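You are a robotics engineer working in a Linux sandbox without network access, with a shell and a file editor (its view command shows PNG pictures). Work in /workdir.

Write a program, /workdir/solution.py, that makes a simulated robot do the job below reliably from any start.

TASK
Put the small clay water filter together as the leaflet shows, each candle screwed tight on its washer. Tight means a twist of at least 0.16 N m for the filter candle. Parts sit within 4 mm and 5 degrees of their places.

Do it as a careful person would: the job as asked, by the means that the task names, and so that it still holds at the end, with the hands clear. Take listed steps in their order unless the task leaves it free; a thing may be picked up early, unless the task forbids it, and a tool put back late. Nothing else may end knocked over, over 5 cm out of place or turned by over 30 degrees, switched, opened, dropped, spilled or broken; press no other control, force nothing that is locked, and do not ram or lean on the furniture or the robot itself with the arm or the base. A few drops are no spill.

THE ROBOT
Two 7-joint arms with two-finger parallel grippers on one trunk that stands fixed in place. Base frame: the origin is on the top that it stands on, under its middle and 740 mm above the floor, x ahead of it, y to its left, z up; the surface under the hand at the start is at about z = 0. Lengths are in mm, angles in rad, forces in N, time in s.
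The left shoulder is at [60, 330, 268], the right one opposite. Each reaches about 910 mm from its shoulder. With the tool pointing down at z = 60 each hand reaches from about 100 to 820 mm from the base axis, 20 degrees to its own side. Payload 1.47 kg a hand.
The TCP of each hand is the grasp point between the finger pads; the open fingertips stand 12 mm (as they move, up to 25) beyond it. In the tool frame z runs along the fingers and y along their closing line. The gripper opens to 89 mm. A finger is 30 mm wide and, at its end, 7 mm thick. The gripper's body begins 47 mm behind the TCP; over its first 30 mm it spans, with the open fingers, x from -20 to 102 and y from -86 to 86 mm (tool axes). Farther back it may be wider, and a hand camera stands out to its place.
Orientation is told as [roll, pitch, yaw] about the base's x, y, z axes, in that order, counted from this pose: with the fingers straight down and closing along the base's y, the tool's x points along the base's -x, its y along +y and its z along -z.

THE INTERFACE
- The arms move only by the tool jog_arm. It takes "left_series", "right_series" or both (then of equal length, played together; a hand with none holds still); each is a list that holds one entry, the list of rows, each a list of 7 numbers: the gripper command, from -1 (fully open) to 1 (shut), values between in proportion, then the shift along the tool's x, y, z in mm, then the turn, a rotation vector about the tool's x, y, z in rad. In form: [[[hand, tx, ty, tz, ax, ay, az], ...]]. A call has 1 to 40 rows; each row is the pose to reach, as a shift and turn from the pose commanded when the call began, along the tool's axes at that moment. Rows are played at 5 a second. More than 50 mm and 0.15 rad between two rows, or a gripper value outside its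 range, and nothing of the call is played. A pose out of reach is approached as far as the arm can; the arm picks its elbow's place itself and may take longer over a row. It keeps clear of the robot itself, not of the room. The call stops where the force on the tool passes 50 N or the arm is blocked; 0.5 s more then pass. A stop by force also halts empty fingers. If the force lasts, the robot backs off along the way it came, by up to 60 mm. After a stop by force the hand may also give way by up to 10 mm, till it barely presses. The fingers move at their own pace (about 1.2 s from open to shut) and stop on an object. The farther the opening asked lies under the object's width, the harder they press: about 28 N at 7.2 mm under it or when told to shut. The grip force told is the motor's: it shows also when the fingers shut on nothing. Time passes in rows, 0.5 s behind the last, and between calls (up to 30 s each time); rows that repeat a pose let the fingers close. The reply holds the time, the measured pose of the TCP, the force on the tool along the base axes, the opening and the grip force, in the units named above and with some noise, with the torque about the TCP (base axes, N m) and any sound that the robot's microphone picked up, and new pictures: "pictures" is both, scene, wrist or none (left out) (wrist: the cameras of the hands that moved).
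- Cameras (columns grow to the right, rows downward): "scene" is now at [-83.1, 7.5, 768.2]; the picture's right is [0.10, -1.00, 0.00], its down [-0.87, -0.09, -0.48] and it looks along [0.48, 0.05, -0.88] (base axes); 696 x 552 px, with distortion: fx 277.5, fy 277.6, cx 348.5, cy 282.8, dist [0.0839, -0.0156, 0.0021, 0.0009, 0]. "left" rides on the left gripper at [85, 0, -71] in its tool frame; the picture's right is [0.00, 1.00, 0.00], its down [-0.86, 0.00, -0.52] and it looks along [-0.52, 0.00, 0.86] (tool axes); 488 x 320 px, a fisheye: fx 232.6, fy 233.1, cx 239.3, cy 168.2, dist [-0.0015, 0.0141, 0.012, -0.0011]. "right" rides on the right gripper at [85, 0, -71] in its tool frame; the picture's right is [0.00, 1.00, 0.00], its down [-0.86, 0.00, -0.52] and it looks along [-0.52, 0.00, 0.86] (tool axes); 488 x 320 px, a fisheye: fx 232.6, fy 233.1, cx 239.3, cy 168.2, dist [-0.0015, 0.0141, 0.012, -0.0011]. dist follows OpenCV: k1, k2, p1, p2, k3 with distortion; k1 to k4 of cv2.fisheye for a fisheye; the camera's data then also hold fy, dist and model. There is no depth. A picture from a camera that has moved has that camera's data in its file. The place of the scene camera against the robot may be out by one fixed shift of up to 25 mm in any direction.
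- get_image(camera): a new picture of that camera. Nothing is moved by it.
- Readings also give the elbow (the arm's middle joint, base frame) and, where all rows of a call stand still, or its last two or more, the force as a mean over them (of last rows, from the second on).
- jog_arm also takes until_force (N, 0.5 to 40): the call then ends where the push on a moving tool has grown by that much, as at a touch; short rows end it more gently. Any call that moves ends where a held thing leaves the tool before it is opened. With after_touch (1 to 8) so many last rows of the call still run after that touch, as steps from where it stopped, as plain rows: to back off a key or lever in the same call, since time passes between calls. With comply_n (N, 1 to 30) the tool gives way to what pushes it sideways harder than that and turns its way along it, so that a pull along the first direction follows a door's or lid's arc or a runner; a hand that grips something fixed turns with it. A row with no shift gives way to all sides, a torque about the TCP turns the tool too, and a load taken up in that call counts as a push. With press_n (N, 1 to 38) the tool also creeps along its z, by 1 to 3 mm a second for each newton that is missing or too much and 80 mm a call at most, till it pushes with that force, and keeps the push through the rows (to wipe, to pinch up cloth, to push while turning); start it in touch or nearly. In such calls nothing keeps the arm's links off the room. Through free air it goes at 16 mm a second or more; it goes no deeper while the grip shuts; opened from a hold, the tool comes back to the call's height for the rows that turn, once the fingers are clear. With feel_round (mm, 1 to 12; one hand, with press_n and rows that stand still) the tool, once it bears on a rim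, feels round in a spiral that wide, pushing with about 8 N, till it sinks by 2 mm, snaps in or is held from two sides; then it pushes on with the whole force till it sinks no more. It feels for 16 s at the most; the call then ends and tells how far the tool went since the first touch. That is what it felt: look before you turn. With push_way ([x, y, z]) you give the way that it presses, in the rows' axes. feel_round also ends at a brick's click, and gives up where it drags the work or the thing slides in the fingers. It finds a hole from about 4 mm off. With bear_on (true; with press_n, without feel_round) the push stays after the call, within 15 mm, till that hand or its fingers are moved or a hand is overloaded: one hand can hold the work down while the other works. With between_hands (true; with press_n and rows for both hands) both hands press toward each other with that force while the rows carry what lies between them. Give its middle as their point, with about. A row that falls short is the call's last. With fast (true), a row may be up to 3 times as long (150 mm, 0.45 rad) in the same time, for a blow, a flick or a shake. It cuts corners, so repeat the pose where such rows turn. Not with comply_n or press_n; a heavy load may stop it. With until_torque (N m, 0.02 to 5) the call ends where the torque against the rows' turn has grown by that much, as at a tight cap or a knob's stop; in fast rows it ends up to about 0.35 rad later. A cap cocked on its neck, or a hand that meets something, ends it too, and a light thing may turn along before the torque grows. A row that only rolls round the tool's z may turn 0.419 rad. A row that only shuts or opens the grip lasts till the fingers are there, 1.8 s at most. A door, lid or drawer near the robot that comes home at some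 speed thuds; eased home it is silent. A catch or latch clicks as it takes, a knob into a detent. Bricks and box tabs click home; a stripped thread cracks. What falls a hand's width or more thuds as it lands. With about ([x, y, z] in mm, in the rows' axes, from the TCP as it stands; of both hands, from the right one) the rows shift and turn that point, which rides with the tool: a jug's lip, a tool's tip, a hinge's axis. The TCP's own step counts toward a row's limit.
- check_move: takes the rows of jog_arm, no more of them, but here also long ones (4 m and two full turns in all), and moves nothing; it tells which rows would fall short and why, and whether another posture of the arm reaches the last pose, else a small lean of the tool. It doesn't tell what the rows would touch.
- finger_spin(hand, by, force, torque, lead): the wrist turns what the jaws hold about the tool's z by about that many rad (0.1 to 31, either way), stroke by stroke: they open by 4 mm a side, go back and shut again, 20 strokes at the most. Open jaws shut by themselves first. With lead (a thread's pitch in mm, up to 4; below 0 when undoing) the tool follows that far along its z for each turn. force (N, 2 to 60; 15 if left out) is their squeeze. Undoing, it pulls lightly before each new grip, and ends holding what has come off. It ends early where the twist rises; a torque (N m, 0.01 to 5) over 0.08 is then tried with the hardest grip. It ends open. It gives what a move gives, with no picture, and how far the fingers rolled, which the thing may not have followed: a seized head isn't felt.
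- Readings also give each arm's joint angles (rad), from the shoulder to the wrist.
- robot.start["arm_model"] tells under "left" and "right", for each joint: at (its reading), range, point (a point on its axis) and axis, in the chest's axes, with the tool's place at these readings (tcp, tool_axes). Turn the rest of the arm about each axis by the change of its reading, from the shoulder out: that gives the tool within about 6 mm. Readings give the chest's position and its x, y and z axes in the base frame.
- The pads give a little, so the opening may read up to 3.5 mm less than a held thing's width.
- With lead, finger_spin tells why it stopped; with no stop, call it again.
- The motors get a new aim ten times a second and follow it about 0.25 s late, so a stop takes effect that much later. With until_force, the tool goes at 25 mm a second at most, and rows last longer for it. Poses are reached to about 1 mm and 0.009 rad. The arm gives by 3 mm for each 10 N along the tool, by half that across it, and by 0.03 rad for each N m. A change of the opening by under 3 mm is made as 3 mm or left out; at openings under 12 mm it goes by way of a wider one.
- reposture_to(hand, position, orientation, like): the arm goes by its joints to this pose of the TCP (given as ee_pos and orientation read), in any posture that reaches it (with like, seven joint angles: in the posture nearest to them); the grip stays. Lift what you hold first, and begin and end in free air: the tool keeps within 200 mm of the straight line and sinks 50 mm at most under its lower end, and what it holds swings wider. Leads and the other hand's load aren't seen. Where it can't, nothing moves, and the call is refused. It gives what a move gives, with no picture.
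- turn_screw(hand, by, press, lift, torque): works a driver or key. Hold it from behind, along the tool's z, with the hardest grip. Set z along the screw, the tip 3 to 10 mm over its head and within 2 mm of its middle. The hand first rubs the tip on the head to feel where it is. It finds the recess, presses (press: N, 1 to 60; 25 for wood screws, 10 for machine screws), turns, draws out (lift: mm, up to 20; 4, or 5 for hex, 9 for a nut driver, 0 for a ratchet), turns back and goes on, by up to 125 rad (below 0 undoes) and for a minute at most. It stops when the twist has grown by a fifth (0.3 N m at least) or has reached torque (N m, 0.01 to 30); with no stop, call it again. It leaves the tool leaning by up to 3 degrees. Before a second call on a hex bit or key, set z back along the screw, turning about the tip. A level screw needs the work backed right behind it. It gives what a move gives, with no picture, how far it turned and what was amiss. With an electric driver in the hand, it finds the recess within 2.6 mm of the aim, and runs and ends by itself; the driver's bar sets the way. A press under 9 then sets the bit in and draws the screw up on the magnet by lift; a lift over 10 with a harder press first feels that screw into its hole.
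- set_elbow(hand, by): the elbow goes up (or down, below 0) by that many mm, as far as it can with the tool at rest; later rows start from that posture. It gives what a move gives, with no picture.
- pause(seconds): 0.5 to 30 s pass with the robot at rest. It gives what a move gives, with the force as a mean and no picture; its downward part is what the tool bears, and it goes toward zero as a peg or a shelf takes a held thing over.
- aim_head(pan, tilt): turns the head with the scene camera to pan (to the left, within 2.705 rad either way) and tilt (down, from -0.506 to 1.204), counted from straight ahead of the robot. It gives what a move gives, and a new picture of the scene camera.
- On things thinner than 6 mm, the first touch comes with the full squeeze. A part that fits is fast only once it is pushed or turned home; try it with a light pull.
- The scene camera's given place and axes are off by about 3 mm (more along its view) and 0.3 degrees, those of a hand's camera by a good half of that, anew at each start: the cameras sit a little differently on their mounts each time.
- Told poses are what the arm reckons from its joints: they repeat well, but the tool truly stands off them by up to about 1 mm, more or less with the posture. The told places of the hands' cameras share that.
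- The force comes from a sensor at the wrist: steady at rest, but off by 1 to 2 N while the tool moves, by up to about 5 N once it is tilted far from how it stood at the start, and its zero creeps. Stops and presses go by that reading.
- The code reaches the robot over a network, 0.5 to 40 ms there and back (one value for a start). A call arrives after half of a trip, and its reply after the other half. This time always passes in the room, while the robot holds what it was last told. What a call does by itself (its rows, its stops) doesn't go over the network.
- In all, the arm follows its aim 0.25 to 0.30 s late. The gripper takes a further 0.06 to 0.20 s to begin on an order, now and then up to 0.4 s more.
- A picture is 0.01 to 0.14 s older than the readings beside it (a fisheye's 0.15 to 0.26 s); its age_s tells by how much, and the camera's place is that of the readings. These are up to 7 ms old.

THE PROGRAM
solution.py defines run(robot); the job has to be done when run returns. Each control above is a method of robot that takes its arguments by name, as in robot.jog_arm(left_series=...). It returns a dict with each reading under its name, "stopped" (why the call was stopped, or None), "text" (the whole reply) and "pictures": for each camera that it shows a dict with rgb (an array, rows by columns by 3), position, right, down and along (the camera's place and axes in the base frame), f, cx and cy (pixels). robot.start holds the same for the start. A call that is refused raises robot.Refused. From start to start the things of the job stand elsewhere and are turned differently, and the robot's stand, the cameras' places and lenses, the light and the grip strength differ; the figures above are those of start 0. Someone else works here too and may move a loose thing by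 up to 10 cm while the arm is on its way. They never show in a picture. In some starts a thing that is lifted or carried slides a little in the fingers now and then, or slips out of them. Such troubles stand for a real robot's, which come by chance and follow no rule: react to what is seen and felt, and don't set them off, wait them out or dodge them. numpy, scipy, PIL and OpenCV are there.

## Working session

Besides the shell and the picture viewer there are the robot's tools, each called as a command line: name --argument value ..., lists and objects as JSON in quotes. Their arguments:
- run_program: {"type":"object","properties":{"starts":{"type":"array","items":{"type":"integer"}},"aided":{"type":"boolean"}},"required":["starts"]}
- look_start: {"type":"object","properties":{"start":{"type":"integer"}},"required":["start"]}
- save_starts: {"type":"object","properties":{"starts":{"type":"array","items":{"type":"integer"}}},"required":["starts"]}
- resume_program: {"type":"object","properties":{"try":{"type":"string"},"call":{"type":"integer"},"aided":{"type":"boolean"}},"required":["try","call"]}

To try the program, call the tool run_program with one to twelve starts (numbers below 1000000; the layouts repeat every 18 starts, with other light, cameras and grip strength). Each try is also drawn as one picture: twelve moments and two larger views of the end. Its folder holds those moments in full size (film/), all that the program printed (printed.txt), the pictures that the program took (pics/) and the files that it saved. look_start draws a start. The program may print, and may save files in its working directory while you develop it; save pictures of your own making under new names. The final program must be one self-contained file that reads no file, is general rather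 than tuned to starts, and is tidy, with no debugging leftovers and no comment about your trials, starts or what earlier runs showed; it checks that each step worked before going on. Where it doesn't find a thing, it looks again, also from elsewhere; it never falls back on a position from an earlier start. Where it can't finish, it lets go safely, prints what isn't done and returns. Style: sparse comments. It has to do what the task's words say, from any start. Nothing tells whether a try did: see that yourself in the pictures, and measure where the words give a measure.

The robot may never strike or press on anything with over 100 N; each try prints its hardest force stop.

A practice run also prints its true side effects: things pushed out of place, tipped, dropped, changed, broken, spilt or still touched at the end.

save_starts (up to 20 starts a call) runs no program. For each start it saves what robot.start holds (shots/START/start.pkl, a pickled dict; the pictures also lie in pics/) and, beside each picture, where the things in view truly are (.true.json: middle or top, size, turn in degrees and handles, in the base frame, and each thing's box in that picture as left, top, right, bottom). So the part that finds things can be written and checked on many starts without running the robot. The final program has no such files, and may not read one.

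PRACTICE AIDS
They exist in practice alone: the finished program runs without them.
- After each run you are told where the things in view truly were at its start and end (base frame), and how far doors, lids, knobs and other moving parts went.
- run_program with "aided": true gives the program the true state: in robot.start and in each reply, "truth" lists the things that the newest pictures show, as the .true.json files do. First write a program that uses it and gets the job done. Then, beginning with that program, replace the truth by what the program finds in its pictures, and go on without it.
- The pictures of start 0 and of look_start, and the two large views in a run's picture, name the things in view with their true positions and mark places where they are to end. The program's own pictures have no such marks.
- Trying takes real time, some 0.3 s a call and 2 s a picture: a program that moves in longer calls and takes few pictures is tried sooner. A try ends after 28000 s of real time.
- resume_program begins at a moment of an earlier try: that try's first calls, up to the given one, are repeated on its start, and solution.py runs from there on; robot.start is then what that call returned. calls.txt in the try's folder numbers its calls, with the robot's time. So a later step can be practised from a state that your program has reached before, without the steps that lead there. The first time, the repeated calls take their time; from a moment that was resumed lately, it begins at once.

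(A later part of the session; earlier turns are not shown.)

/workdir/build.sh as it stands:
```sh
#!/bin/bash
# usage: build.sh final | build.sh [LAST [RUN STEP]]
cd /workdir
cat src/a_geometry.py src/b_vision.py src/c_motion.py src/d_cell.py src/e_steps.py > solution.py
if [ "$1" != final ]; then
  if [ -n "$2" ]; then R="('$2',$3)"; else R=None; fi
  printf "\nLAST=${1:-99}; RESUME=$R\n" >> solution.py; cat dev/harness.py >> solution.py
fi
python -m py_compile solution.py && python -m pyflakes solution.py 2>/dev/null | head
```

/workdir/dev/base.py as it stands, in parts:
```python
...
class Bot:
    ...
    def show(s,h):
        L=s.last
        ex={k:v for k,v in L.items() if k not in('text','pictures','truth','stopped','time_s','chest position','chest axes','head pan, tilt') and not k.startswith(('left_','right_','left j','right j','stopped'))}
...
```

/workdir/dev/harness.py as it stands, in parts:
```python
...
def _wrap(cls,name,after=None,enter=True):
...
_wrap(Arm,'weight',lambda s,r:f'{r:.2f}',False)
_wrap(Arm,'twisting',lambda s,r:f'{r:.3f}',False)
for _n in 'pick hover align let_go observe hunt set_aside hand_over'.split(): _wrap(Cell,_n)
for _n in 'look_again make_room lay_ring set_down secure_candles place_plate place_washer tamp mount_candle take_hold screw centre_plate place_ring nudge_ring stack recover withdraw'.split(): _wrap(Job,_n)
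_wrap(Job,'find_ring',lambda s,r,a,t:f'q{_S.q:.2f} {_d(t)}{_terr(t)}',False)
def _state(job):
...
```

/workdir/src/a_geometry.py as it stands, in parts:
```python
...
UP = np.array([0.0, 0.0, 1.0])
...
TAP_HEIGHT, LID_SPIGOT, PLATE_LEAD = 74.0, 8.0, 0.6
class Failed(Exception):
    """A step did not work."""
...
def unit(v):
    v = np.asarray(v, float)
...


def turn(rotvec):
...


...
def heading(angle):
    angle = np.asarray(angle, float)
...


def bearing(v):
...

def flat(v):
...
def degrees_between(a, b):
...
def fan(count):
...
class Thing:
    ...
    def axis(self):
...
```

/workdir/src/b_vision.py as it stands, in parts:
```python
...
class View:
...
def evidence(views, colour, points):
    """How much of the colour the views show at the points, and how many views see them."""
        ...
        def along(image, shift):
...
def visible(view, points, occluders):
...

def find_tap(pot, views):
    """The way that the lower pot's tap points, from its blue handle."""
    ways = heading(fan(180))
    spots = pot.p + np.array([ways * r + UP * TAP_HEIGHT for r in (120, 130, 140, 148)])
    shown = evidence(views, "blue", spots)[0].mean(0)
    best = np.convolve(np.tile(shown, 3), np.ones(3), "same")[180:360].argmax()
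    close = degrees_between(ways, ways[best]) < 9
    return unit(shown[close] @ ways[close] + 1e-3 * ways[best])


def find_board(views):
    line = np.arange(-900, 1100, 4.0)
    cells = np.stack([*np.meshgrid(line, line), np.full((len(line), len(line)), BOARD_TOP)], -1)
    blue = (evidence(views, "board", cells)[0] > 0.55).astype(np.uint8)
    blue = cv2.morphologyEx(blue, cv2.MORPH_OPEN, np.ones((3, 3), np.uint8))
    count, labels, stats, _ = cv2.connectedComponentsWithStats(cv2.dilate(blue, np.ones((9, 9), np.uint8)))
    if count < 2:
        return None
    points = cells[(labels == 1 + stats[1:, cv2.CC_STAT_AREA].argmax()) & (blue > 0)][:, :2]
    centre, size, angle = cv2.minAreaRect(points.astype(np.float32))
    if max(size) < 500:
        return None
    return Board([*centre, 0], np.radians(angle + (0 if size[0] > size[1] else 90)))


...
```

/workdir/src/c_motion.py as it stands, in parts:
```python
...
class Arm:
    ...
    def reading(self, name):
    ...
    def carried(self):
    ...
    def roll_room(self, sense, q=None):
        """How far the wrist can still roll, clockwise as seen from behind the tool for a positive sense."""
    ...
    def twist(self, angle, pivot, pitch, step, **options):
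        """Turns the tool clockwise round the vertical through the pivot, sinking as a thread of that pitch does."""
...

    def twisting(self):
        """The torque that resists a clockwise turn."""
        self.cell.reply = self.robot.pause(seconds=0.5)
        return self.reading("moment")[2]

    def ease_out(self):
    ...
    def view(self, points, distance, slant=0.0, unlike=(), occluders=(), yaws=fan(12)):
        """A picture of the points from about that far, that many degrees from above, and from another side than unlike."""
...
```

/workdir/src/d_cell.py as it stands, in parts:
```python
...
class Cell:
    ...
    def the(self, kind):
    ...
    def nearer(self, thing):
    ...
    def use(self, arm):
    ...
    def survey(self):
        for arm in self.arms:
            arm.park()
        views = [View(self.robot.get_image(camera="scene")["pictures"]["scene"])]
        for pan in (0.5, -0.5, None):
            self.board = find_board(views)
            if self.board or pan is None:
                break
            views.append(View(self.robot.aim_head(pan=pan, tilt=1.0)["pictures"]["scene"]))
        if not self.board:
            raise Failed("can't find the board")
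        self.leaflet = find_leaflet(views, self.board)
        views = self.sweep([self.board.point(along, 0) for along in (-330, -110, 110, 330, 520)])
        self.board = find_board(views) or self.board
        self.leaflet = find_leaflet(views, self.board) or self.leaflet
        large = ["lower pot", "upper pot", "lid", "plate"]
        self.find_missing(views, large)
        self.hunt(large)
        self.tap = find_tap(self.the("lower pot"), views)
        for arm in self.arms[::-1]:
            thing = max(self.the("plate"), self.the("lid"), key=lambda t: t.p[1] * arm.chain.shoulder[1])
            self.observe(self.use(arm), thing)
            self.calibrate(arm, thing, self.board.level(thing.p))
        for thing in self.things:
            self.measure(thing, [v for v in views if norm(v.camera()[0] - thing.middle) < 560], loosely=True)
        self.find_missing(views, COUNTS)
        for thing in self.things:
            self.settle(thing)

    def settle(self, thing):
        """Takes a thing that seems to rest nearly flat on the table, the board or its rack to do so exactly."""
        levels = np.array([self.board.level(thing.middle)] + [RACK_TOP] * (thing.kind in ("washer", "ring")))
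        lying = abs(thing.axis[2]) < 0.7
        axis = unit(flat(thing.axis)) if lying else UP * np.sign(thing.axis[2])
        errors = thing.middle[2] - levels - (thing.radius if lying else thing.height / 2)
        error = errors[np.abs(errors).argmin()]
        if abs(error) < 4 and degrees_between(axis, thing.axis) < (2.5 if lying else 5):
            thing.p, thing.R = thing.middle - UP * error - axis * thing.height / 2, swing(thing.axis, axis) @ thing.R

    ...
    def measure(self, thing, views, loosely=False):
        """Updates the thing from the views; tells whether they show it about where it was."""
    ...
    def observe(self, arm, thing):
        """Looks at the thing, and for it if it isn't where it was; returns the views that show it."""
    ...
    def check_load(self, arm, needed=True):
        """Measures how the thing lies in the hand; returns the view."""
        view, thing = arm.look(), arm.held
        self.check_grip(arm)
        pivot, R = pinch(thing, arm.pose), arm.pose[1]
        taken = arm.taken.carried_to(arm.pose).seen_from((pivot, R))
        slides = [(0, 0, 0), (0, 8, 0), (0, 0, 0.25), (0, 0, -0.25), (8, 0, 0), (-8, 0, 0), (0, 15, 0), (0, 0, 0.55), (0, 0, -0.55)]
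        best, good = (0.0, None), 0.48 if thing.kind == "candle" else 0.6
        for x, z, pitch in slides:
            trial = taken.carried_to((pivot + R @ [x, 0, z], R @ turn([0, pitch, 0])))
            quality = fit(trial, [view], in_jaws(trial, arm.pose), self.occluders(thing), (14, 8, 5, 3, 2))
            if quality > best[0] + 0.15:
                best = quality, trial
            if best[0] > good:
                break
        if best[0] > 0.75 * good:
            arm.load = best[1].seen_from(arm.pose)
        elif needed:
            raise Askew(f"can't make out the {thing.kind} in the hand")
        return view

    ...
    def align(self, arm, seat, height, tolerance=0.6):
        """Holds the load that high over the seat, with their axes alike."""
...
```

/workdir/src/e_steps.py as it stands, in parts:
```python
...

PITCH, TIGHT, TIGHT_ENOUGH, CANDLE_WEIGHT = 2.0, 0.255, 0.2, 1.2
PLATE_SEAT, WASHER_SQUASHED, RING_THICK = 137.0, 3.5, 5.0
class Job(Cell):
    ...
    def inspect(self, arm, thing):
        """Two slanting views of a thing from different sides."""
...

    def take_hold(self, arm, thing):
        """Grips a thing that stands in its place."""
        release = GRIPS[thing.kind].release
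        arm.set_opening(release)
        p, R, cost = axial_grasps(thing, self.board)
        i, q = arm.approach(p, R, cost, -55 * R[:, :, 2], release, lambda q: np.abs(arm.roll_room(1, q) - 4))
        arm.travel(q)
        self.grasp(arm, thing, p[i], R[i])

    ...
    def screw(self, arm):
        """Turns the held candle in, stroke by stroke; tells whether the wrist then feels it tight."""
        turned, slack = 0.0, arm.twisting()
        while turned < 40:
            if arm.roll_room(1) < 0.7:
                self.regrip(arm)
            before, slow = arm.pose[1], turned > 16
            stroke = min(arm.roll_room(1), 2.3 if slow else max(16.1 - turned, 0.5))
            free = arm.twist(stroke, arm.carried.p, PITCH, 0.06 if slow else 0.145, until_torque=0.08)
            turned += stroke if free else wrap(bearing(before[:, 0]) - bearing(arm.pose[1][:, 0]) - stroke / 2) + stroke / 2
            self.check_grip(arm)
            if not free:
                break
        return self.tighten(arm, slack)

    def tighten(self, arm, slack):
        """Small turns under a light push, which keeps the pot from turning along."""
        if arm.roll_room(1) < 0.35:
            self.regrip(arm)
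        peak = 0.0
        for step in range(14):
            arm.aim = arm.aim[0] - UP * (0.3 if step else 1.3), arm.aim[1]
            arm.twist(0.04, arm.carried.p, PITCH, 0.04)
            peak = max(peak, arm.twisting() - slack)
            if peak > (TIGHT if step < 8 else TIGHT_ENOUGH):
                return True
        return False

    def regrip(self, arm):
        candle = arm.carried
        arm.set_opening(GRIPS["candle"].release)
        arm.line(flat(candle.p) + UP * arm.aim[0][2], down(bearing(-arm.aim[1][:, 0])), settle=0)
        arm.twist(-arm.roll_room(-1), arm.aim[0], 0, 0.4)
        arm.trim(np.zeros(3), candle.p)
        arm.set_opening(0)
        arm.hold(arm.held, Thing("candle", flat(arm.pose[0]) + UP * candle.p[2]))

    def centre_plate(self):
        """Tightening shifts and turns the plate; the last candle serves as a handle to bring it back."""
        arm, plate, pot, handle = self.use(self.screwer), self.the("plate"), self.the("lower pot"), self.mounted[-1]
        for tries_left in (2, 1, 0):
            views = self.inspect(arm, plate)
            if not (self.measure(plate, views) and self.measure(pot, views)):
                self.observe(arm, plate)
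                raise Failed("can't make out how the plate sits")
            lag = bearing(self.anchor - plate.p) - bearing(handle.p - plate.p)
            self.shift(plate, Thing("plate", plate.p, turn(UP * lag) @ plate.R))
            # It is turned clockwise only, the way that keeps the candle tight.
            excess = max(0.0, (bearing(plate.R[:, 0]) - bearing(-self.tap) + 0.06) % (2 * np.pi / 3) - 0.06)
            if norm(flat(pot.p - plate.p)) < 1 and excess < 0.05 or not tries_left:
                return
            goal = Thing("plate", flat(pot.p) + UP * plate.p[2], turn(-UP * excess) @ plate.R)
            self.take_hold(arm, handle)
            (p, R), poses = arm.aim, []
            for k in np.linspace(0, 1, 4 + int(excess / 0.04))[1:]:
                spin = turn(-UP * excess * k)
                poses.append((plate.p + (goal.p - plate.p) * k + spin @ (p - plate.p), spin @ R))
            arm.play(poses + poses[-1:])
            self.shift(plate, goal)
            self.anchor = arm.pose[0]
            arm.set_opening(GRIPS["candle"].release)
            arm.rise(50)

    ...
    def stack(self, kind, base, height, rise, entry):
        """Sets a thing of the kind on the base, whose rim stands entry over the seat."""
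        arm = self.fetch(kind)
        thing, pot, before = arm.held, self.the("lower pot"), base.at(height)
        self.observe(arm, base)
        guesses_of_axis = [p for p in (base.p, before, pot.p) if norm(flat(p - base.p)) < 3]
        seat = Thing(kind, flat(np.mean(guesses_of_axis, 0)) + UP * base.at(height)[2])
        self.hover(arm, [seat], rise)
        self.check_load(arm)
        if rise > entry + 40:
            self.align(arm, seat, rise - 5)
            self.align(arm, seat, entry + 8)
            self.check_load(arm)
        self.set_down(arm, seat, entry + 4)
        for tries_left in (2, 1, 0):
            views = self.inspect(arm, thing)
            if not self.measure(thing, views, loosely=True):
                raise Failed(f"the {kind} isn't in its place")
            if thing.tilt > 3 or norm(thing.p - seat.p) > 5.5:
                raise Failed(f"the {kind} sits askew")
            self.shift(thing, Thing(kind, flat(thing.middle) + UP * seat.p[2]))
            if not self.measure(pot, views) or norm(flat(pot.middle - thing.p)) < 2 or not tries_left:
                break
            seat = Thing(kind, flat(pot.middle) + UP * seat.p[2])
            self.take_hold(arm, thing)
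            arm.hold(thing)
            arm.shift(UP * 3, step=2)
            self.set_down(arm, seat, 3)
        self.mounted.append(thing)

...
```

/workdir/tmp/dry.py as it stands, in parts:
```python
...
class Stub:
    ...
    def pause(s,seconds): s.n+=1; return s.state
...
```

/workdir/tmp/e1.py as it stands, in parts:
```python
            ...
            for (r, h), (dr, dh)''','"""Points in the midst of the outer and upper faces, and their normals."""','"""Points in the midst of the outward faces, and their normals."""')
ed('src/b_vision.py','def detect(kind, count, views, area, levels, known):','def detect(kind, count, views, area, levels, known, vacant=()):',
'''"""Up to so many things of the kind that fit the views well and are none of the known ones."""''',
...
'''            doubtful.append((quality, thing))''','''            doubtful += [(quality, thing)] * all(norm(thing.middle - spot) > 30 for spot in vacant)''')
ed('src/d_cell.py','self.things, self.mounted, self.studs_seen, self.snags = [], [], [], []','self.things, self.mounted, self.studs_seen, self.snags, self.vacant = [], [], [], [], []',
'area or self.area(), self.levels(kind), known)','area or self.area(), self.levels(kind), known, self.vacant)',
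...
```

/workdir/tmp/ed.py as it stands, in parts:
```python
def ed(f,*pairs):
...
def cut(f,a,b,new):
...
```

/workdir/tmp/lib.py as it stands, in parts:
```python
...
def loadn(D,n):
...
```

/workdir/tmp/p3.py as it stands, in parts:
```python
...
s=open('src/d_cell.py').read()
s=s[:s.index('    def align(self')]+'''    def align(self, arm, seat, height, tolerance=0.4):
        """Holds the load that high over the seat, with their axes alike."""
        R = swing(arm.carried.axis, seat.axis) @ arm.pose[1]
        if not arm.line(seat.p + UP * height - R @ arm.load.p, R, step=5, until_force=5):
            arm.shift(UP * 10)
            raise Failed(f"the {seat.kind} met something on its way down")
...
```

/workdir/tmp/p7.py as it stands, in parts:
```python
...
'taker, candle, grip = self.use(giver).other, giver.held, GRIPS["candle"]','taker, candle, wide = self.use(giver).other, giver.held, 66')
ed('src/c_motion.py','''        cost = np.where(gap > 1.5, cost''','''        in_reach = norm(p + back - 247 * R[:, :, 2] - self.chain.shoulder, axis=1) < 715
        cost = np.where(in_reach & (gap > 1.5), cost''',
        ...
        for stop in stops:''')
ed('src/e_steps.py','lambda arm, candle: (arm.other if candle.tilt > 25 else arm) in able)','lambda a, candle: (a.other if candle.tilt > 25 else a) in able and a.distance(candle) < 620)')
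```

View /workdir/tmp/v.png

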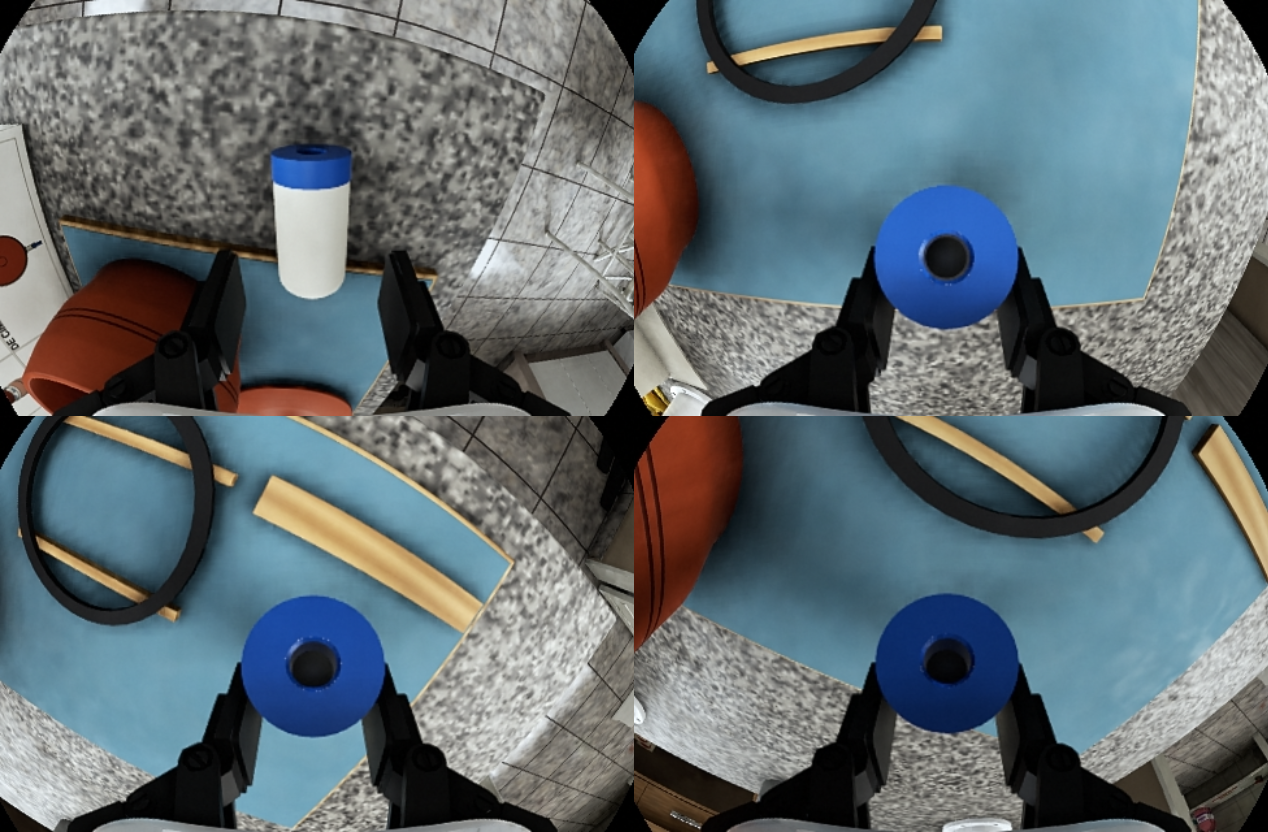

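```bash
cd /workdir && sed -i 's/for x,z,pitch in \[.*\]:/for x,z,pitch in [(0,0,0),(0,8,.25),(0,8,-.25)]+[(0,z,p) for z in (8,15) for p in (.55,-.55,.85,-.85,1.15,-1.15)]:/; s/^test(.*/test("041_start118",56); test("041_start118",57); test("041_start118",51)/' tmp/piv.py && python tmp/piv.py
```

```text
041_start118 56 truth mid [-2.64  0.83 37.86] axis [-35.4    0.03  45.06] load [-15.63  -0.12   9.7 ] [-56.86   0.23  -7.12]
    0 0 0 q 0.43 like 0.80 [-16.49   0.9   12.58] [-56.91   1.01  -6.61]
    0 8 0.25 q 0.39 like 0.81 [-14.61  -1.11  20.21] [-56.87  -0.63   7.01]
    0 8 -0.25 q 0.32 like 0.73 [-16.45   0.82  12.48] [-53.28   0.67 -21.08]
    0 8 0.55 q 0.55 like 0.75 [-11.36  -0.14  22.77] [-51.97  -0.75  24.11]
    0 8 -0.55 q 0.15 like 0.81 [-14.82   0.04  11.45] [-44.79  -0.6  -35.73]
    0 8 0.85 q 0.75 like 0.75 [-7.02  0.25 32.49] [-42.88  -0.19  38.01]
    0 8 -0.85 q 0.28 like 0.35 [-11.3   -0.06  11.3 ] [-32.84  -0.88 -46.95]
    0 8 1.15 q 0.00 like 0.64 [-3.42 -0.12 30.04] [-29.72   0.23  48.99]
    0 8 -1.15 q 0.30 like 0.18 [-8.03  0.29 13.44] [-19.06   0.42 -54.03]
    0 15 0.55 q 0.51 like 0.75 [-11.13   0.42  23.44] [-51.57   0.76  24.96]
    0 15 -0.55 q 0.18 like 0.82 [-15.19  -0.41  16.79] [-44.54   0.43 -36.04]
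    0 15 0.85 q 0.84 like 0.75 [-6.75  0.3  32.96] [-42.41  -0.14  38.54]
    0 15 -0.85 q 0.36 like 0.20 [-12.22  -0.12  14.57] [-32.31  -1.08 -47.31]
    0 15 1.15 q 0.84 like 0.75 [ 0.54  0.26 40.27] [-31.15  -0.16  48.09]
    0 15 -1.15 q 0.27 like 0.18 [-8.43  0.07 15.02] [-18.61  -0.01 -54.2 ]
041_start118 57 truth mid [-3.34  0.79 37.66] axis [-37.24  -0.08  43.55] load [-16.49   0.9   12.58] [-56.91   1.01  -6.61]
    0 0 0 q 0.40 like 0.78 [-17.22   2.    19.03] [-56.91   3.08  -5.91]
    0 8 0.25 q 0.40 like 0.75 [-15.87   1.29  25.54] [-56.68   1.21   8.33]
    0 8 -0.25 q 0.28 like 0.80 [-17.5    1.6   18.14] [-53.63   1.73 -20.1 ]
    0 8 0.55 q 0.59 like 0.75 [-10.75   0.35  23.85] [-51.44   0.43  25.24]
    0 8 -0.55 q 0.15 like 0.85 [-16.05   1.12  15.4 ] [-45.46   1.65 -34.84]
    0 8 0.85 q 0.85 like 0.75 [-6.33  0.96 33.21] [-42.33   0.86  38.62]
    0 8 -0.85 q 0.25 like 0.26 [-13.3    0.77  16.28] [-34.02   0.82 -46.1 ]
    0 8 1.15 q 0.00 like 0.75 [-1.14  0.9  32.  ] [-29.28   1.01  49.24]
    0 8 -1.15 q 0.28 like 0.27 [-12.32   0.54   5.76] [-17.42   0.53 -54.59]
    0 15 0.55 q 0.49 like 0.75 [-13.09   0.61  27.3 ] [-52.52   0.45  22.92]
    0 15 -0.55 q 0.21 like 0.54 [-17.25   1.02  21.36] [-44.91   0.98 -35.57]
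    0 15 0.85 q 0.85 like 0.75 [-6.16  0.98 33.52] [-42.01   0.89  38.95]
    0 15 -0.85 q 0.30 like 0.20 [-14.12   1.01  19.5 ] [-33.52   1.44 -46.45]
    0 15 1.15 q 0.85 like 0.75 [ 1.63  1.03 40.8 ] [-30.21   0.89  48.68]
    0 15 -1.15 q 0.00 like 0.27 [-12.24   0.55   5.72] [-16.84   0.75 -54.77]
041_start118 51 truth mid [-15.94   0.13  18.15] axis [-56.57  -4.83   7.73] load [-15.58   0.01  11.32] [-57.3   -0.08  -0.29]
    0 0 0 q 0.69 like 0.93 [-14.74  -0.14  13.65] [-57.2   -0.77   3.3 ]
    0 8 0.25 q 0.64 like 0.92 [-16.57   0.76  20.96] [-56.29   0.49  10.7 ]
    0 8 -0.25 q 0.38 like 0.94 [-15.    -1.06  16.87] [-55.58  -0.87 -13.92]
    0 8 0.55 q 0.19 like 0.75 [-11.71   0.23  25.6 ] [-49.01  -0.32  29.68]
    0 8 -0.55 q 0.26 like 0.81 [-14.1   -1.07  11.93] [-48.5   -2.05 -30.44]
    0 8 0.85 q 0.31 like 0.75 [-3.97  0.26 31.44] [-38.08  -0.4   42.81]
    0 8 -0.85 q 0.42 like 0.76 [-11.97   0.16   7.79] [-37.03  -0.1  -43.73]
    0 8 1.15 q 0.00 like 0.48 [-1.92  0.01 30.66] [-23.67  -0.08  52.18]
    0 8 -1.15 q 0.33 like 0.66 [-8.53  1.15  4.93] [-23.96   1.31 -52.03]
    0 15 0.55 q 0.22 like 0.75 [-11.44   0.17  33.05] [-49.02  -0.3   29.67]
    0 15 -0.55 q 0.31 like 0.67 [-14.96  -1.57  18.07] [-48.51  -2.29 -30.41]
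    0 15 0.85 q 0.30 like 0.75 [-6.29  0.19 36.37] [-37.97  -0.24  42.92]
    0 15 -0.85 q 0.37 like 0.63 [-14.17  -0.05  12.67] [-37.1   -0.95 -43.66]
    0 15 1.15 q 0.00 like 0.71 [-1.92  0.01 37.66] [-23.67  -0.08  52.18]
    0 15 -1.15 q 0.27 like 0.56 [-10.73   0.81   9.57] [-23.59   1.21 -52.2 ]
```

```bash
cd /workdir && for r in runs/04[01]_*; do awk -v r=$(basename $r) '/> stack upper/{k="c"; n=0} /> stack lid/{k=""} /= check_load/ && k=="c" {print r,$0} /= measure.*<plate/ && k=="c" {print r,$0} /= lower/ && k=="c" {print r,$0}' $r/log.txt; done | sed -E 's/ +/ /g; s/\[ /[/g; s/ \]/]/g; s/= check_load//; s/= measure True//; s/ty[-0-9.]*//; s/yaw.*//; s/<plate.*> //; s/^04._start//' | cut -c1-130
```

```text
22 476  q0.92 [v72] err[0.4 0.8 0.] tt0  
22 479  q0.89/0.89 v73 mid [0.4 85.3 39.2] axis [0.2 -9.5 -56.5] err[-0.2 0.2 -0.9] tt0 
22 484  q0.65/0.65 v74 mid [0.4 85.3 39.3] axis [0.1 -9.3 -56.5] err[-0.7 0.4 -0.6] tt1 
22 486 = lower True off [0.2 -0. -0.]
30 667  q0.93 [v103] err[-0.4 -1.2 0.] tt0  
30 670  q0.76/0.76 v104 mid [-0.3 -84.6 38.2] axis [1.6 9.1 -56.5] err[0. 0.9 3.4] tt2 
30 674  q0.74/0.74 v105 mid [-0.5 -84.6 42.8] axis [2.4 9.4 -56.5] err[0.7 0.8 -1.6] tt1 
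30 676 = lower True off [0.3 -0.3 -0.2]
34 502  q0.72 [v80] err[0. -1.6 0.] tt0  
34 505  q0.82/0.82 v81 mid [0.4 85. 38.3] axis [0.8 -8.8 -56.6] err[-0.6 -0.5 0.8] tt1 
34 509  q0.61/0.61 v82 mid [0.4 85.5 40.6] axis [0. -8.5 -56.7] err[-0.1 -0.1 -1.7] tt1 
34 511 = lower True off [0.1 -0.1 -1.]
37 460  q0.95 [v69] err[0.2 0.2 0.] tt0  
37 463  q0.89/0.89 v70 mid [0.1 85.8 37.1] axis [0.7 -9.8 -56.5] err[0.2 -0.1 0.3] tt0 
37 468  q0.77/0.77 v71 mid [0.4 86.1 37.8] axis [0.4 -9.6 -56.5] err[0.1 -0.1 -0.6] tt1 
37 470 = lower True off [-0.2 -0.1 0.2]
43 483  q0.81 [v74] err[0.2 -0.8 0.] tt0  
43 486  q0.81/0.81 v75 mid [0.3 -85.8 39.2] axis [-1. 9.2 -56.5] err[0.4 -0.9 0.9] tt2 
43 490  q0.61/0.61 v76 mid [0.3 -84.8 42.5] axis [-1.6 7.6 -56.8] err[-1.3 -0.1 -3.1] tt1 
43 496 = lower True off [-0.5 -0. -0.6]
44 460  q0.94 [v72] err[0.3 0.3 0.] tt0  
44 464  q0.82/0.82 v73 mid [-0.8 85.5 39.1] axis [0.5 -8.6 -56.6] err[-0.8 -0.3 0.4] tt1 
44 470  q0.68/0.68 v74 mid [-1. 85.7 40.4] axis [0.5 -8. -56.7] err[-0.5 -0.7 -0.7] tt1 
44 472 = lower True off [-0.2 0. -0.6]
46 498  q0.93 [v80] err[1.3 0.3 0.] tt0  
46 502  q0.83/0.83 v81 mid [-0.4 85.4 39.2] axis [0.7 -8.7 -56.6] err[0.6 0.1 -0.3] tt1 
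46 506  q0.61/0.61 v82 mid [-0.4 85.4 39.8] axis [0.2 -8.8 -56.6] err[0.7 -0.2 -0.3] tt1 
46 508 = lower True off [0.4 -0. 0.1]
47 502  q0.95 [v77] err[0.3 0.2 0.] tt0  
47 505  q0.89/0.89 v78 mid [-0.5 86.5 37.5] axis [0.4 -9.5 -56.5] err[-0.4 -1. -1.1] tt0 
47 509  q0.65/0.65 v79 mid [-0.7 86.5 38.5] axis [0.5 -8.6 -56.6] err[-1.2 -0.2 -1.4] tt1 
47 511 = lower True off [-0.2 0.3 -0.]
47 527 = lower True off [0.5 -0.6 -0.4]
104 502  q0.88 [v76] err[2.5 -2.3 0.] tt0  
104 505  q0.73/0.73 v77 mid [-1. -84.1 38.7] axis [0.9 8.2 -56.7] err[-1.1 -0.3 1.4] tt1 
104 510  q0.65/0.65 v78 mid [-0.9 -84.2 44.] axis [-0.4 6.5 -56.9] err[-1.8 -0.4 -4.1] tt1 
104 514 = lower False off [-0.6 0.3 6.9]
104 520  q0.78 [v79] err[0.1 -0.4 0.] tt0  
104 523  q0.80/0.80 v80 mid [-1.1 -84. 38.4] axis [0.9 8.4 -56.7] err[-2. -0.5 1.4] tt1 
104 528  q0.58/0.58 v81 mid [-0.9 -84.4 44.1] axis [-0.6 6.7 -56.9] err[-1.4 -1.1 -5.1] tt1 
104 530 = lower True off [-0.1 -0.2 -2.4]
105 477  q0.90 [v72] err[-0.3 -0. 0.] tt0  
105 480  q0.85/0.85 v73 mid [0.1 -84.9 39.9] axis [0.8 8.6 -56.6] err[-0. 0.7 -0.6] tt1 
105 486  q0.62/0.62 v74 mid [0.2 -84.6 41.5] axis [0.5 7.6 -56.8] err[0.4 0.9 -2.2] tt1 
105 488 = lower True off [0.5 0.4 -1.]
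110 459  q0.75 [v70] err[0.1 0.5 0.] tt0  
110 462  q0.81/0.81 v71 mid [-0.3 -84.9 39.6] axis [0.5 8.6 -56.7] err[0. -0.1 -0.4] tt1 
110 467  q0.62/0.62 v72 mid [-0.3 -84.9 40.3] axis [0.3 8.3 -56.7] err[-1.1 -0. -0.9] tt1 
110 469 = lower True off [0.4 -0.5 -0.3]
111 472  q0.95 [v72] err[-0.8 0.7 0.] tt0  
111 475  q0.82/0.82 v73 mid [-0.5 85.3 36.7] axis [0.7 -10. -56.4] err[-0.8 -0.5 1.] tt0 
111 480  q0.63/0.63 v74 mid [-1.2 85.7 41.8] axis [-0.6 -8.3 -56.7] err[-1. -0.5 -4.1] tt1 
111 484 = lower True off [-0.2 -0.1 -2.]
112 498  q0.83 [v74] err[-0.4 0.3 0.] tt0  
112 501  q0.85/0.85 v75 mid [0.1 85.6 37.5] axis [0.6 -9.4 -56.5] err[-0.1 0.1 0.4] tt0 
112 506  q0.69/0.69 v76 mid [0.2 85.8 38.7] axis [0.4 -8.9 -56.6] err[-0.4 0.3 -0.8] tt1 
112 511 = lower True off [-0.1 0.4 0.4]
114 486  q0.95 [v75] err[-0.7 -0.6 0.] tt0  
114 489  q0.88/0.88 v76 mid [-2. 85.9 37.9] axis [1.2 -9.7 -56.5] err[-0.5 -1.2 -0.4] tt1 
114 493  q0.63/0.63 v77 mid [-2. 86.1 38.9] axis [1. -9.3 -56.5] err[-1.2 -0.4 -1.2] tt0 
114 495 = lower True off [-0.7 -0. -0.3]
116 602  q0.93 [v103] err[0.7 -1.1 0.] tt0  
116 606  q0.81/0.81 v104 mid [-0.5 85.5 39.5] axis [0.5 -8.8 -56.6] err[0. -0.6 -0.1] tt1 
116 610  q0.65/0.65 v105 mid [-0.6 86. 41.1] axis [0.2 -8.3 -56.7] err[0.3 -0.6 -2.2] tt1 
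116 612 = lower True off [-0.1 0.2 -1.4]
118 513  q0.90 [v79] err[-1.1 -0.9 0.] tt0  
118 516  q0.89/0.89 v80 mid [1. -85.5 38.1] axis [0.6 9.6 -56.5] err[-0.3 -1.1 -1.2] tt0 
118 520  q0.78/0.78 v81 mid [1.2 -85.6 39.] axis [0.1 9.5 -56.5] err[-0.7 -1.4 -1.7] tt1 
118 522 = lower True off [0.2 -0.6 -0.8]
121 489  q0.93 [v76] err[1.6 0.5 0.] tt0  
121 492  q0.82/0.82 v77 mid [0. -85.3 37.9] axis [0.7 9.8 -56.5] err[-0.4 -0.2 0.4] tt0 
121 500  q0.58/0.58 v78 mid [0.2 -85.7 43.6] axis [-0.7 8.2 -56.7] err[-0.5 -0.8 -5.5] tt1 
121 502 = lower True off [-0.5 -0.1 -3.2]
122 597  q0.93 [v94] err[-1.5 0.8 0.] tt0  
122 600  q0.78/0.78 v95 mid [0.2 85.2 40.1] axis [0.5 -9.1 -56.6] err[0. -0.3 -0.2] tt1 
122 604  q0.67/0.67 v96 mid [0.1 85.5 41.7] axis [0.3 -8.5 -56.7] err[-0.3 0.2 -2.1] tt1 
122 606 = lower True off [0.5 -0.1 -1.2]
124 492  q0.78 [v79] err[0.1 0.9 0.] tt0  
124 495  q0.82/0.82 v80 mid [-0.6 85.5 38.5] axis [0.6 -8.7 -56.6] err[-0.8 1.2 0.3] tt1 
124 500  q0.61/0.61 v81 mid [-0.7 85.9 40.] axis [0.2 -8.5 -56.7] err[-1.1 1.3 -1.5] tt1 
124 502 = lower True off [0.5 0.5 -0.9]
125 559  q0.92 [v80] err[0.8 0. 0.] tt0  
125 562  q0.79/0.79 v81 mid [0.3 -84.9 37.3] axis [0.9 10. -56.4] err[-0.3 -1.1 0.2] tt0 
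125 567  q0.59/0.59 v82 mid [0.5 -85.5 43.] axis [-0.5 8.3 -56.7] err[-0.4 -1.5 -5.] tt1 
125 570 = lower True off [0. 0.3 -3.2]
```

```bash
cd /workdir && cp -r src src_bak_041 && cat > tmp/e42.py <<'E'
exec(open('/workdir/tmp/ed.py').read())
ed('src/d_cell.py',
'''        slides = [(0, 0, 0), (0, 8, 0), (0, 0, 0.25), (0, 0, -0.25), (8, 0, 0), (-8, 0, 0), (0, 15, 0), (0, 0, 0.55), (0, 0, -0.55)]
        best, good = (0.0, None), 0.48 if thing.kind == "candle" else 0.6
''','''        slides = [(0, 0, 0), (0, 8, 0), (0, 0, 0.25), (0, 0, -0.25), (8, 0, 0), (-8, 0, 0), (0, 15, 0)]
        slides += [(0, z, side * pitch) for z, pitch in ((3, 0.55), (13, 0.55), (13, 0.9), (13, 1.3)) for side in (1, -1)]
        best, good = (0.0, None), 0.48 if thing.kind == "candle" and abs(taken.axis[2]) > 0.9 else 0.6
''')
ed('src/c_motion.py',
'''    def twisting(self):
        """The torque that resists a clockwise turn."""
        self.cell.reply = self.robot.pause(seconds=0.5)
        return self.reading("moment")[2]
''','''    def twisting(self, readings=2):
        """The torque that resists a clockwise turn."""
        total = 0.0
        for _ in range(readings):
            self.cell.reply = self.robot.pause(seconds=0.5)
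            total += self.reading("moment")[2]
        return total / readings
''')
ed('src/e_steps.py',
'PITCH, TIGHT, TIGHT_ENOUGH, CANDLE_WEIGHT = 2.0, 0.255, 0.2, 1.2','PITCH, TIGHT, TIGHT_ENOUGH, PUSH, CANDLE_WEIGHT = 2.0, 0.245, 0.2, 8.0, 1.2',
'turned, slack = 0.0, arm.twisting()','turned, slack = 0.0, arm.twisting(4)',
'''        if rise > entry + 40:
            self.align(arm, seat, rise - 5)
            self.align(arm, seat, entry + 8)
            self.check_load(arm)
''','''        if rise > entry + 40:
            self.align(arm, seat, rise - 5)
''',
'''if not self.measure(pot, views) or norm(flat(pot.middle - thing.p)) < 2 or not tries_left:''',
'''if not self.measure_pot(views) or norm(flat(pot.middle - thing.p)) < 2 or not tries_left:''',
'''            if not (self.measure(plate, views) and self.measure(pot, views)):
                self.observe(arm, plate)
                raise Failed("can't make out how the plate sits")
''','''            if not self.measure(plate, views):
                self.observe(arm, plate)
                raise Failed("can't make out how the plate sits")
            self.measure_pot(views)
''',
'''if norm(flat(pot.p - plate.p)) < 1 and excess''','''if norm(flat(pot.p - plate.p)) < 1.4 and excess''',
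'''self.mounted[-1]
        for tries_left in (2, 1, 0):
            views = self.inspect(arm, plate)
''','''self.mounted[-1]
        self.check_tap(arm)
        for tries_left in (2, 1, 0):
            views = self.inspect(arm, plate)
''',
'''    def take_hold(self, arm, thing):''','''    def measure_pot(self, views):
        """Measures the lower pot in those of the views where the things on it don't hide it."""
        return any(self.measure(self.the("lower pot"), some) for some in [views] + [[view] for view in views])

    def check_tap(self, arm):
        """Takes note if the lower pot has turned."""
        pot = self.the("lower pot")
        handle = pot.p + np.outer([115, 132, 150], self.tap) + UP * TAP_HEIGHT
        with contextlib.suppress(Blocked):
            views = [arm.view(handle, 260, 30, (), self.things)]
            if self.measure_pot(views) and visible(views[0], handle, self.things).all():
                tap = find_tap(pot, views, bearing(self.tap) + np.radians(np.arange(-40, 41, 2)))
                self.tap = tap if tap is not None and degrees_between(tap, self.tap) > 2 else self.tap

    def take_hold(self, arm, thing):''')
cut('src/e_steps.py','''        """Small turns under a light push''','''    def regrip(''','''        """Small turns under a push, which keeps the pot from turning along."""
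        if arm.roll_room(1) < 0.35:
            self.regrip(arm)
        twists = [arm.twisting() - slack]
        for _ in range(14):
            push = arm.burden + arm.reading("contact_force")[2]
            arm.aim = arm.aim[0] - UP * np.clip(0.25 * (PUSH - push), -0.5, 2), arm.aim[1]
            arm.twist(0.04, arm.carried.p, PITCH, 0.04)
            twists.append(arm.twisting() - slack)
            slipping = max(twists[-2:]) <= max(twists[:-2], default=0)
            if max(twists) > (TIGHT_ENOUGH if slipping else TIGHT):
                return True
        return False

''')
cut('src/b_vision.py','def find_tap(','def find_board(','''def find_tap(pot, views, bearings=fan(180)):
    """The way that the lower pot's tap points, from its blue handle; None if it doesn't show."""
    ways = heading(bearings)
    spots = pot.p + np.array([ways * r + UP * TAP_HEIGHT for r in (120, 130, 140, 148)])
    shown = evidence(views, "blue", spots)[0].mean(0)
    best = (shown + np.roll(shown, 1) + np.roll(shown, -1)).argmax()
    close = degrees_between(ways, ways[best]) < 9
    return unit(shown[close] @ ways[close]) if shown[best] > 0.15 else None


''')
E
python tmp/e42.py; cat tmp/ed.py; cat > tmp/tapt.py <<'E'
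exec(open('/workdir/tmp/lib.py').read())
import re,os
for D in sorted(os.listdir('/workdir/runs')):
    if not D.startswith(('040','041')): continue
    vs=[loadn(D,n) for n in range(1,6)]; vs=[v for v in vs if v.arm]
    pot=[t for t in loadn(D,15).things if t.kind=='lower pot'][0]
    ways=heading(fan(180)); spots = pot.p + np.array([ways * r + UP * TAP_HEIGHT for r in (120, 130, 140, 148)])
    sh=evidence(vs,'blue',spots)[0].mean(0)
    far=degrees_between(ways,ways[sh.argmax()])>15
    print(D,f'{sh.max():.2f} next {sh[far].max():.2f}',f'{np.degrees(bearing(find_tap(pot,vs))):.1f}')
E
python tmp/tapt.py
```

```text
def ed(f,*pairs):
    p='/workdir/'+f; s=open(p).read()
    for a,b in zip(pairs[::2],pairs[1::2]):
        assert s.count(a)==1,(f,s.count(a),a)
        s=s.replace(a,b)
    open(p,'w').write(s)
def cut(f,a,b,new):
    p='/workdir/'+f; s=open(p).read(); i=s.index(a); j=s.index(b,i) if b else len(s)
    open(p,'w').write(s[:i]+new+s[j:])
040_start22 0.99 next 0.47 -44.8
040_start30 0.99 next 0.08 -44.8
040_start34 0.97 next 0.00 -0.3
040_start37 0.93 next 0.49 -46.1
040_start43 0.99 next 0.00 -45.2
040_start44 0.96 next 0.25 -0.8
040_start46 0.99 next 0.00 0.2
040_start47 0.95 next 0.49 -44.9
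041_start104 0.98 next 0.00 0.6
041_start105 0.97 next 0.19 -45.8
041_start110 0.96 next 0.30 -0.1
041_start111 0.96 next 0.00 -45.9
041_start112 0.94 next 0.41 -45.7
041_start114 0.99 next 0.19 -44.8
041_start116 0.99 next 0.26 -0.1
041_start118 0.98 next 0.00 -0.1
041_start121 0.98 next 0.06 -0.0
041_start122 0.94 next 0.25 -0.8
041_start124 0.87 next 0.00 -0.4
041_start125 0.99 next 0.16 0.1
```

```bash
cd /workdir && cat > tmp/e43.py <<'E'
exec(open('/workdir/tmp/ed.py').read())
ed('src/b_vision.py','if shown[best] > 0.15 else None','if shown[best] > 0.6 else None')
ed('src/d_cell.py','''        self.tap = find_tap(self.the("lower pot"), views)
''','''        self.locate_tap(views)
''','''    def settle(self, thing):''','''    def locate_tap(self, views):
        pot, extra = self.the("lower pot"), []
        self.tap = find_tap(pot, views)
        while self.tap is None:
            if len(extra) == 3:
                raise Failed("can't find the tap")
            extra.append(self.use(self.nearer(pot)).view(pot.middle + 150 * heading(fan(8)), 380, 25, extra))
            self.tap = find_tap(pot, extra[-1:])

    def settle(self, thing):''')
ed('dev/harness.py',"_wrap(Job,'find_ring'","_wrap(Job,'check_tap',lambda s,r,a:f'{np.degrees(bearing(s.tap)):.1f}')\n_wrap(Job,'find_ring'",
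"_wrap(Arm,'twisting',lambda s,r:f'{r:.3f}',False)","_wrap(Arm,'twisting',lambda s,r,*a:f'{r:.3f} push {s.burden+s.reading(\"contact_force\")[2]:.1f}',False)")
E
python tmp/e43.py && ./build.sh && cat > tw.sh <<'E'
#!/bin/bash
for r in "$@"; do echo -n $r; awk '/> screw/{printf "\n  "} /= twisting/{printf "%s/%.0f ",substr($4,1,length($4)-1),$6}' /workdir/runs/$r/log.txt; echo; done
E
```

```text
(no output)
```

run_program --starts '[112,122,116,118,207,213]' --aided true

```text
start 112: the program ran to its end; ended at 1012 s after 596 calls; force stops 0; side effects: none; picture: runs/042_start112/film.png
truly, at the start (base frame, mm): candle plate middle [117.0, -145.0, 27.0], turned 45.0 degrees; rubber washer middle [197.0, -327.0, 21.0], turned 45.0 degrees; rubber washer middle [236.0, -287.0, 21.0], turned 45.0 degrees; rubber washer middle [276.0, -247.0, 21.0], turned 45.0 degrees; sealing ring middle [325.0, -134.0, 23.0], turned 45.0 degrees; upper clay pot middle [660.0, 408.0, 71.0], turned -47.0 degrees; clay lid middle [587.0, 127.0, 35.0], turned 45.0 degrees; filter candle middle [797.0, 211.0, 34.0], turned 33.0 degrees; filter candle middle [765.0, 277.0, 34.0], turned 117.0 degrees; filter candle middle [457.0, 199.0, 34.0], turned -123.0 degrees; lower clay pot middle [393.0, 59.0, 85.0], turned 45.0 degrees; filter leaflet middle [417.0, 445.0, 133.0], turned 45.0 degrees; filter board middle [407.0, 46.0, 10.0], turned 45.0 degrees
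truly, at the end (base frame, mm): candle plate middle [371.0, 82.0, 164.0], turned -75.0 degrees; upper clay pot middle [371.0, 82.0, 225.0], turned -166.0 degrees; clay lid middle [371.0, 82.0, 299.0], turned -15.0 degrees; filter leaflet middle [417.0, 445.0, 133.0], turned 45.0 degrees
the plate slipped out of the hand; trying again
The filter is put together.

start 122: the program ran to its end; ended at 1009 s after 623 calls; force stops 0; side effects: none; picture: runs/042_start122/film.png
truly, at the start (base frame, mm): candle plate middle [435.0, -170.0, 27.0], turned 90.0 degrees; rubber washer middle [620.0, -242.0, 21.0], turned 90.0 degrees; rubber washer middle [620.0, -186.0, 21.0], turned 90.0 degrees; rubber washer middle [620.0, -130.0, 21.0], turned 90.0 degrees; sealing ring middle [575.0, -15.0, 23.0], turned 90.0 degrees; upper clay pot middle [474.0, 562.0, 71.0], turned 160.0 degrees; clay lid middle [575.0, 355.0, 35.0], turned 90.0 degrees; filter candle middle [641.0, 742.0, 22.0], turned -74.0 degrees; filter candle middle [660.0, 478.0, 34.0], turned 179.0 degrees; filter candle middle [425.0, 383.0, 34.0], turned 144.0 degrees; lower clay pot middle [486.0, 170.0, 85.0], turned 90.0 degrees; filter leaflet middle [223.0, 445.0, 133.0], turned 89.0 degrees; filter board middle [505.0, 170.0, 10.0], turned 90.0 degrees
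truly, at the end (base frame, mm): candle plate middle [454.0, 170.0, 164.0], turned 92.0 degrees; upper clay pot middle [455.0, 169.0, 225.0], turned -37.0 degrees; clay lid middle [455.0, 168.0, 299.0], turned 105.0 degrees; filter leaflet middle [223.0, 445.0, 133.0], turned 90.0 degrees
the candle slipped out of the hand; trying again
The filter is put together.

start 116: the program ran to its end; ended at 936 s after 586 calls; force stops 0; side effects: none; picture: runs/042_start116/film.png
truly, at the start (base frame, mm): candle plate middle [435.0, -170.0, 27.0], turned 90.0 degrees; rubber washer middle [620.0, -242.0, 21.0], turned 90.0 degrees; rubber washer middle [620.0, -186.0, 21.0], turned 90.0 degrees; rubber washer middle [620.0, -130.0, 21.0], turned 90.0 degrees; sealing ring middle [575.0, -15.0, 23.0], turned 90.0 degrees; upper clay pot middle [435.0, 510.0, 71.0], turned 90.0 degrees; clay lid middle [575.0, 355.0, 35.0], turned 90.0 degrees; filter candle middle [595.0, 536.0, 34.0], turned 41.0 degrees; filter candle middle [580.0, 721.0, 22.0], turned -40.0 degrees; filter candle middle [307.0, 167.0, 22.0], turned -11.0 degrees; lower clay pot middle [486.0, 170.0, 85.0], turned 90.0 degrees; filter leaflet middle [230.0, 460.0, 133.0], turned 90.0 degrees; filter board middle [505.0, 170.0, 10.0], turned 90.0 degrees
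truly, at the end (base frame, mm): candle plate middle [455.0, 170.0, 164.0], turned 92.0 degrees; upper clay pot middle [455.0, 170.0, 225.0], turned 0.0 degrees; clay lid middle [456.0, 171.0, 299.0], turned 105.0 degrees; filter leaflet middle [230.0, 460.0, 133.0], turned 90.0 degrees
the washer slipped out of the hand; trying again
the ring slipped out of the hand; trying again
The filter is put together.

start 118: the program ran to its end; ended at 266 s after 188 calls; force stops 0; side effects: filter washer0 is still touched; picture: runs/042_start118/film.png
truly, at the start (base frame, mm): candle plate middle [375.0, -174.0, 27.0], turned 70.0 degrees; rubber washer middle [620.0, -242.0, 21.0], turned 90.0 degrees; rubber washer middle [620.0, -186.0, 21.0], turned 90.0 degrees; rubber washer middle [620.0, -130.0, 21.0], turned 90.0 degrees; sealing ring middle [575.0, -15.0, 23.0], turned 90.0 degrees; upper clay pot middle [435.0, 510.0, 71.0], turned 90.0 degrees; clay lid middle [575.0, 355.0, 35.0], turned 90.0 degrees; filter candle middle [648.0, 518.0, 34.0], turned -129.0 degrees; filter candle middle [557.0, 650.0, 27.0], turned 9.0 degrees; filter candle middle [432.0, 329.0, 34.0], turned 23.0 degrees; lower clay pot middle [486.0, 170.0, 85.0], turned 90.0 degrees; filter leaflet middle [222.0, 481.0, 133.0], turned 91.0 degrees; filter board middle [505.0, 170.0, 10.0], turned 90.0 degrees
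truly, at the end (base frame, mm): candle plate middle [455.0, 169.0, 164.0], turned 125.0 degrees; rubber washer middle [527.0, 91.0, 222.0], turned -60.0 degrees; rubber washer middle [420.0, 144.0, 163.0], turned -165.0 degrees; rubber washer middle [451.0, 210.0, 163.0], turned 121.0 degrees; sealing ring middle [575.0, -15.0, 23.0], turned 90.0 degrees; upper clay pot middle [435.0, 510.0, 71.0], turned 90.0 degrees; clay lid middle [575.0, 355.0, 35.0], turned 90.0 degrees; filter candle middle [647.0, 517.0, 34.0], turned -129.0 degrees; filter candle middle [557.0, 650.0, 27.0], turned 9.0 degrees; filter candle middle [430.0, 329.0, 34.0], turned 23.0 degrees; lower clay pot middle [486.0, 170.0, 85.0], turned 90.0 degrees; filter board middle [505.0, 170.0, 10.0], turned 90.0 degrees; filter leaflet middle [222.0, 481.0, 133.0], turned 91.0 degrees
the washer met something on its way down; trying again
the right hand has no free way in; trying again
the right hand has no free way in; trying again
the right hand has no free way in; trying again
the right hand has no free way in; trying again
the right hand has no free way in; trying again
the right hand has no free way in; trying again
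the right hand has no free way in; trying again
^^^^
RuntimeError: dev budget

start 207: the program ran to its end; ended at 943 s after 561 calls; force stops 0; side effects: none; picture: runs/042_start207/film.png
truly, at the start (base frame, mm): candle plate middle [117.0, -145.0, 27.0], turned 45.0 degrees; rubber washer middle [197.0, -327.0, 21.0], turned 45.0 degrees; rubber washer middle [236.0, -287.0, 21.0], turned 45.0 degrees; rubber washer middle [276.0, -247.0, 21.0], turned 45.0 degrees; sealing ring middle [325.0, -134.0, 23.0], turned 45.0 degrees; upper clay pot middle [598.0, 336.0, 71.0], turned 45.0 degrees; clay lid middle [587.0, 127.0, 35.0], turned 45.0 degrees; filter candle middle [848.0, 292.0, 22.0], turned -7.0 degrees; filter candle middle [742.0, 201.0, 34.0], turned 90.0 degrees; filter candle middle [464.0, 274.0, 34.0], turned 102.0 degrees; lower clay pot middle [393.0, 59.0, 85.0], turned 45.0 degrees; filter board middle [407.0, 46.0, 10.0], turned 45.0 degrees; filter leaflet middle [418.0, 457.0, 133.0], turned 44.0 degrees
truly, at the end (base frame, mm): candle plate middle [372.0, 82.0, 164.0], turned -74.0 degrees; upper clay pot middle [371.0, 82.0, 225.0], turned 45.0 degrees; clay lid middle [372.0, 82.0, 299.0], turned -45.0 degrees; filter leaflet middle [418.0, 457.0, 133.0], turned 44.0 degrees
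the hand met something on its way to the candle; trying again
The filter is put together.

start 213: the program ran to its end; ended at 1004 s after 602 calls; force stops 0; side effects: none; picture: runs/042_start213/film.png
truly, at the start (base frame, mm): candle plate middle [117.0, -145.0, 27.0], turned 45.0 degrees; rubber washer middle [197.0, -327.0, 21.0], turned 45.0 degrees; rubber washer middle [236.0, -287.0, 21.0], turned 45.0 degrees; rubber washer middle [276.0, -247.0, 21.0], turned 45.0 degrees; sealing ring middle [325.0, -134.0, 23.0], turned 45.0 degrees; upper clay pot middle [598.0, 336.0, 71.0], turned 45.0 degrees; clay lid middle [587.0, 127.0, 35.0], turned 45.0 degrees; filter candle middle [803.0, 256.0, 34.0], turned -169.0 degrees; filter candle middle [703.0, 258.0, 34.0], turned 132.0 degrees; filter candle middle [429.0, 217.0, 34.0], turned 131.0 degrees; lower clay pot middle [393.0, 59.0, 85.0], turned 45.0 degrees; filter board middle [407.0, 46.0, 10.0], turned 45.0 degrees; filter leaflet middle [428.0, 466.0, 133.0], turned 45.0 degrees
truly, at the end (base frame, mm): candle plate middle [372.0, 82.0, 164.0], turned -75.0 degrees; upper clay pot middle [372.0, 82.0, 225.0], turned -135.0 degrees; clay lid middle [372.0, 82.0, 299.0], turned 75.0 degrees; filter leaflet middle [428.0, 466.0, 133.0], turned 45.0 degrees
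The filter is put together.
```

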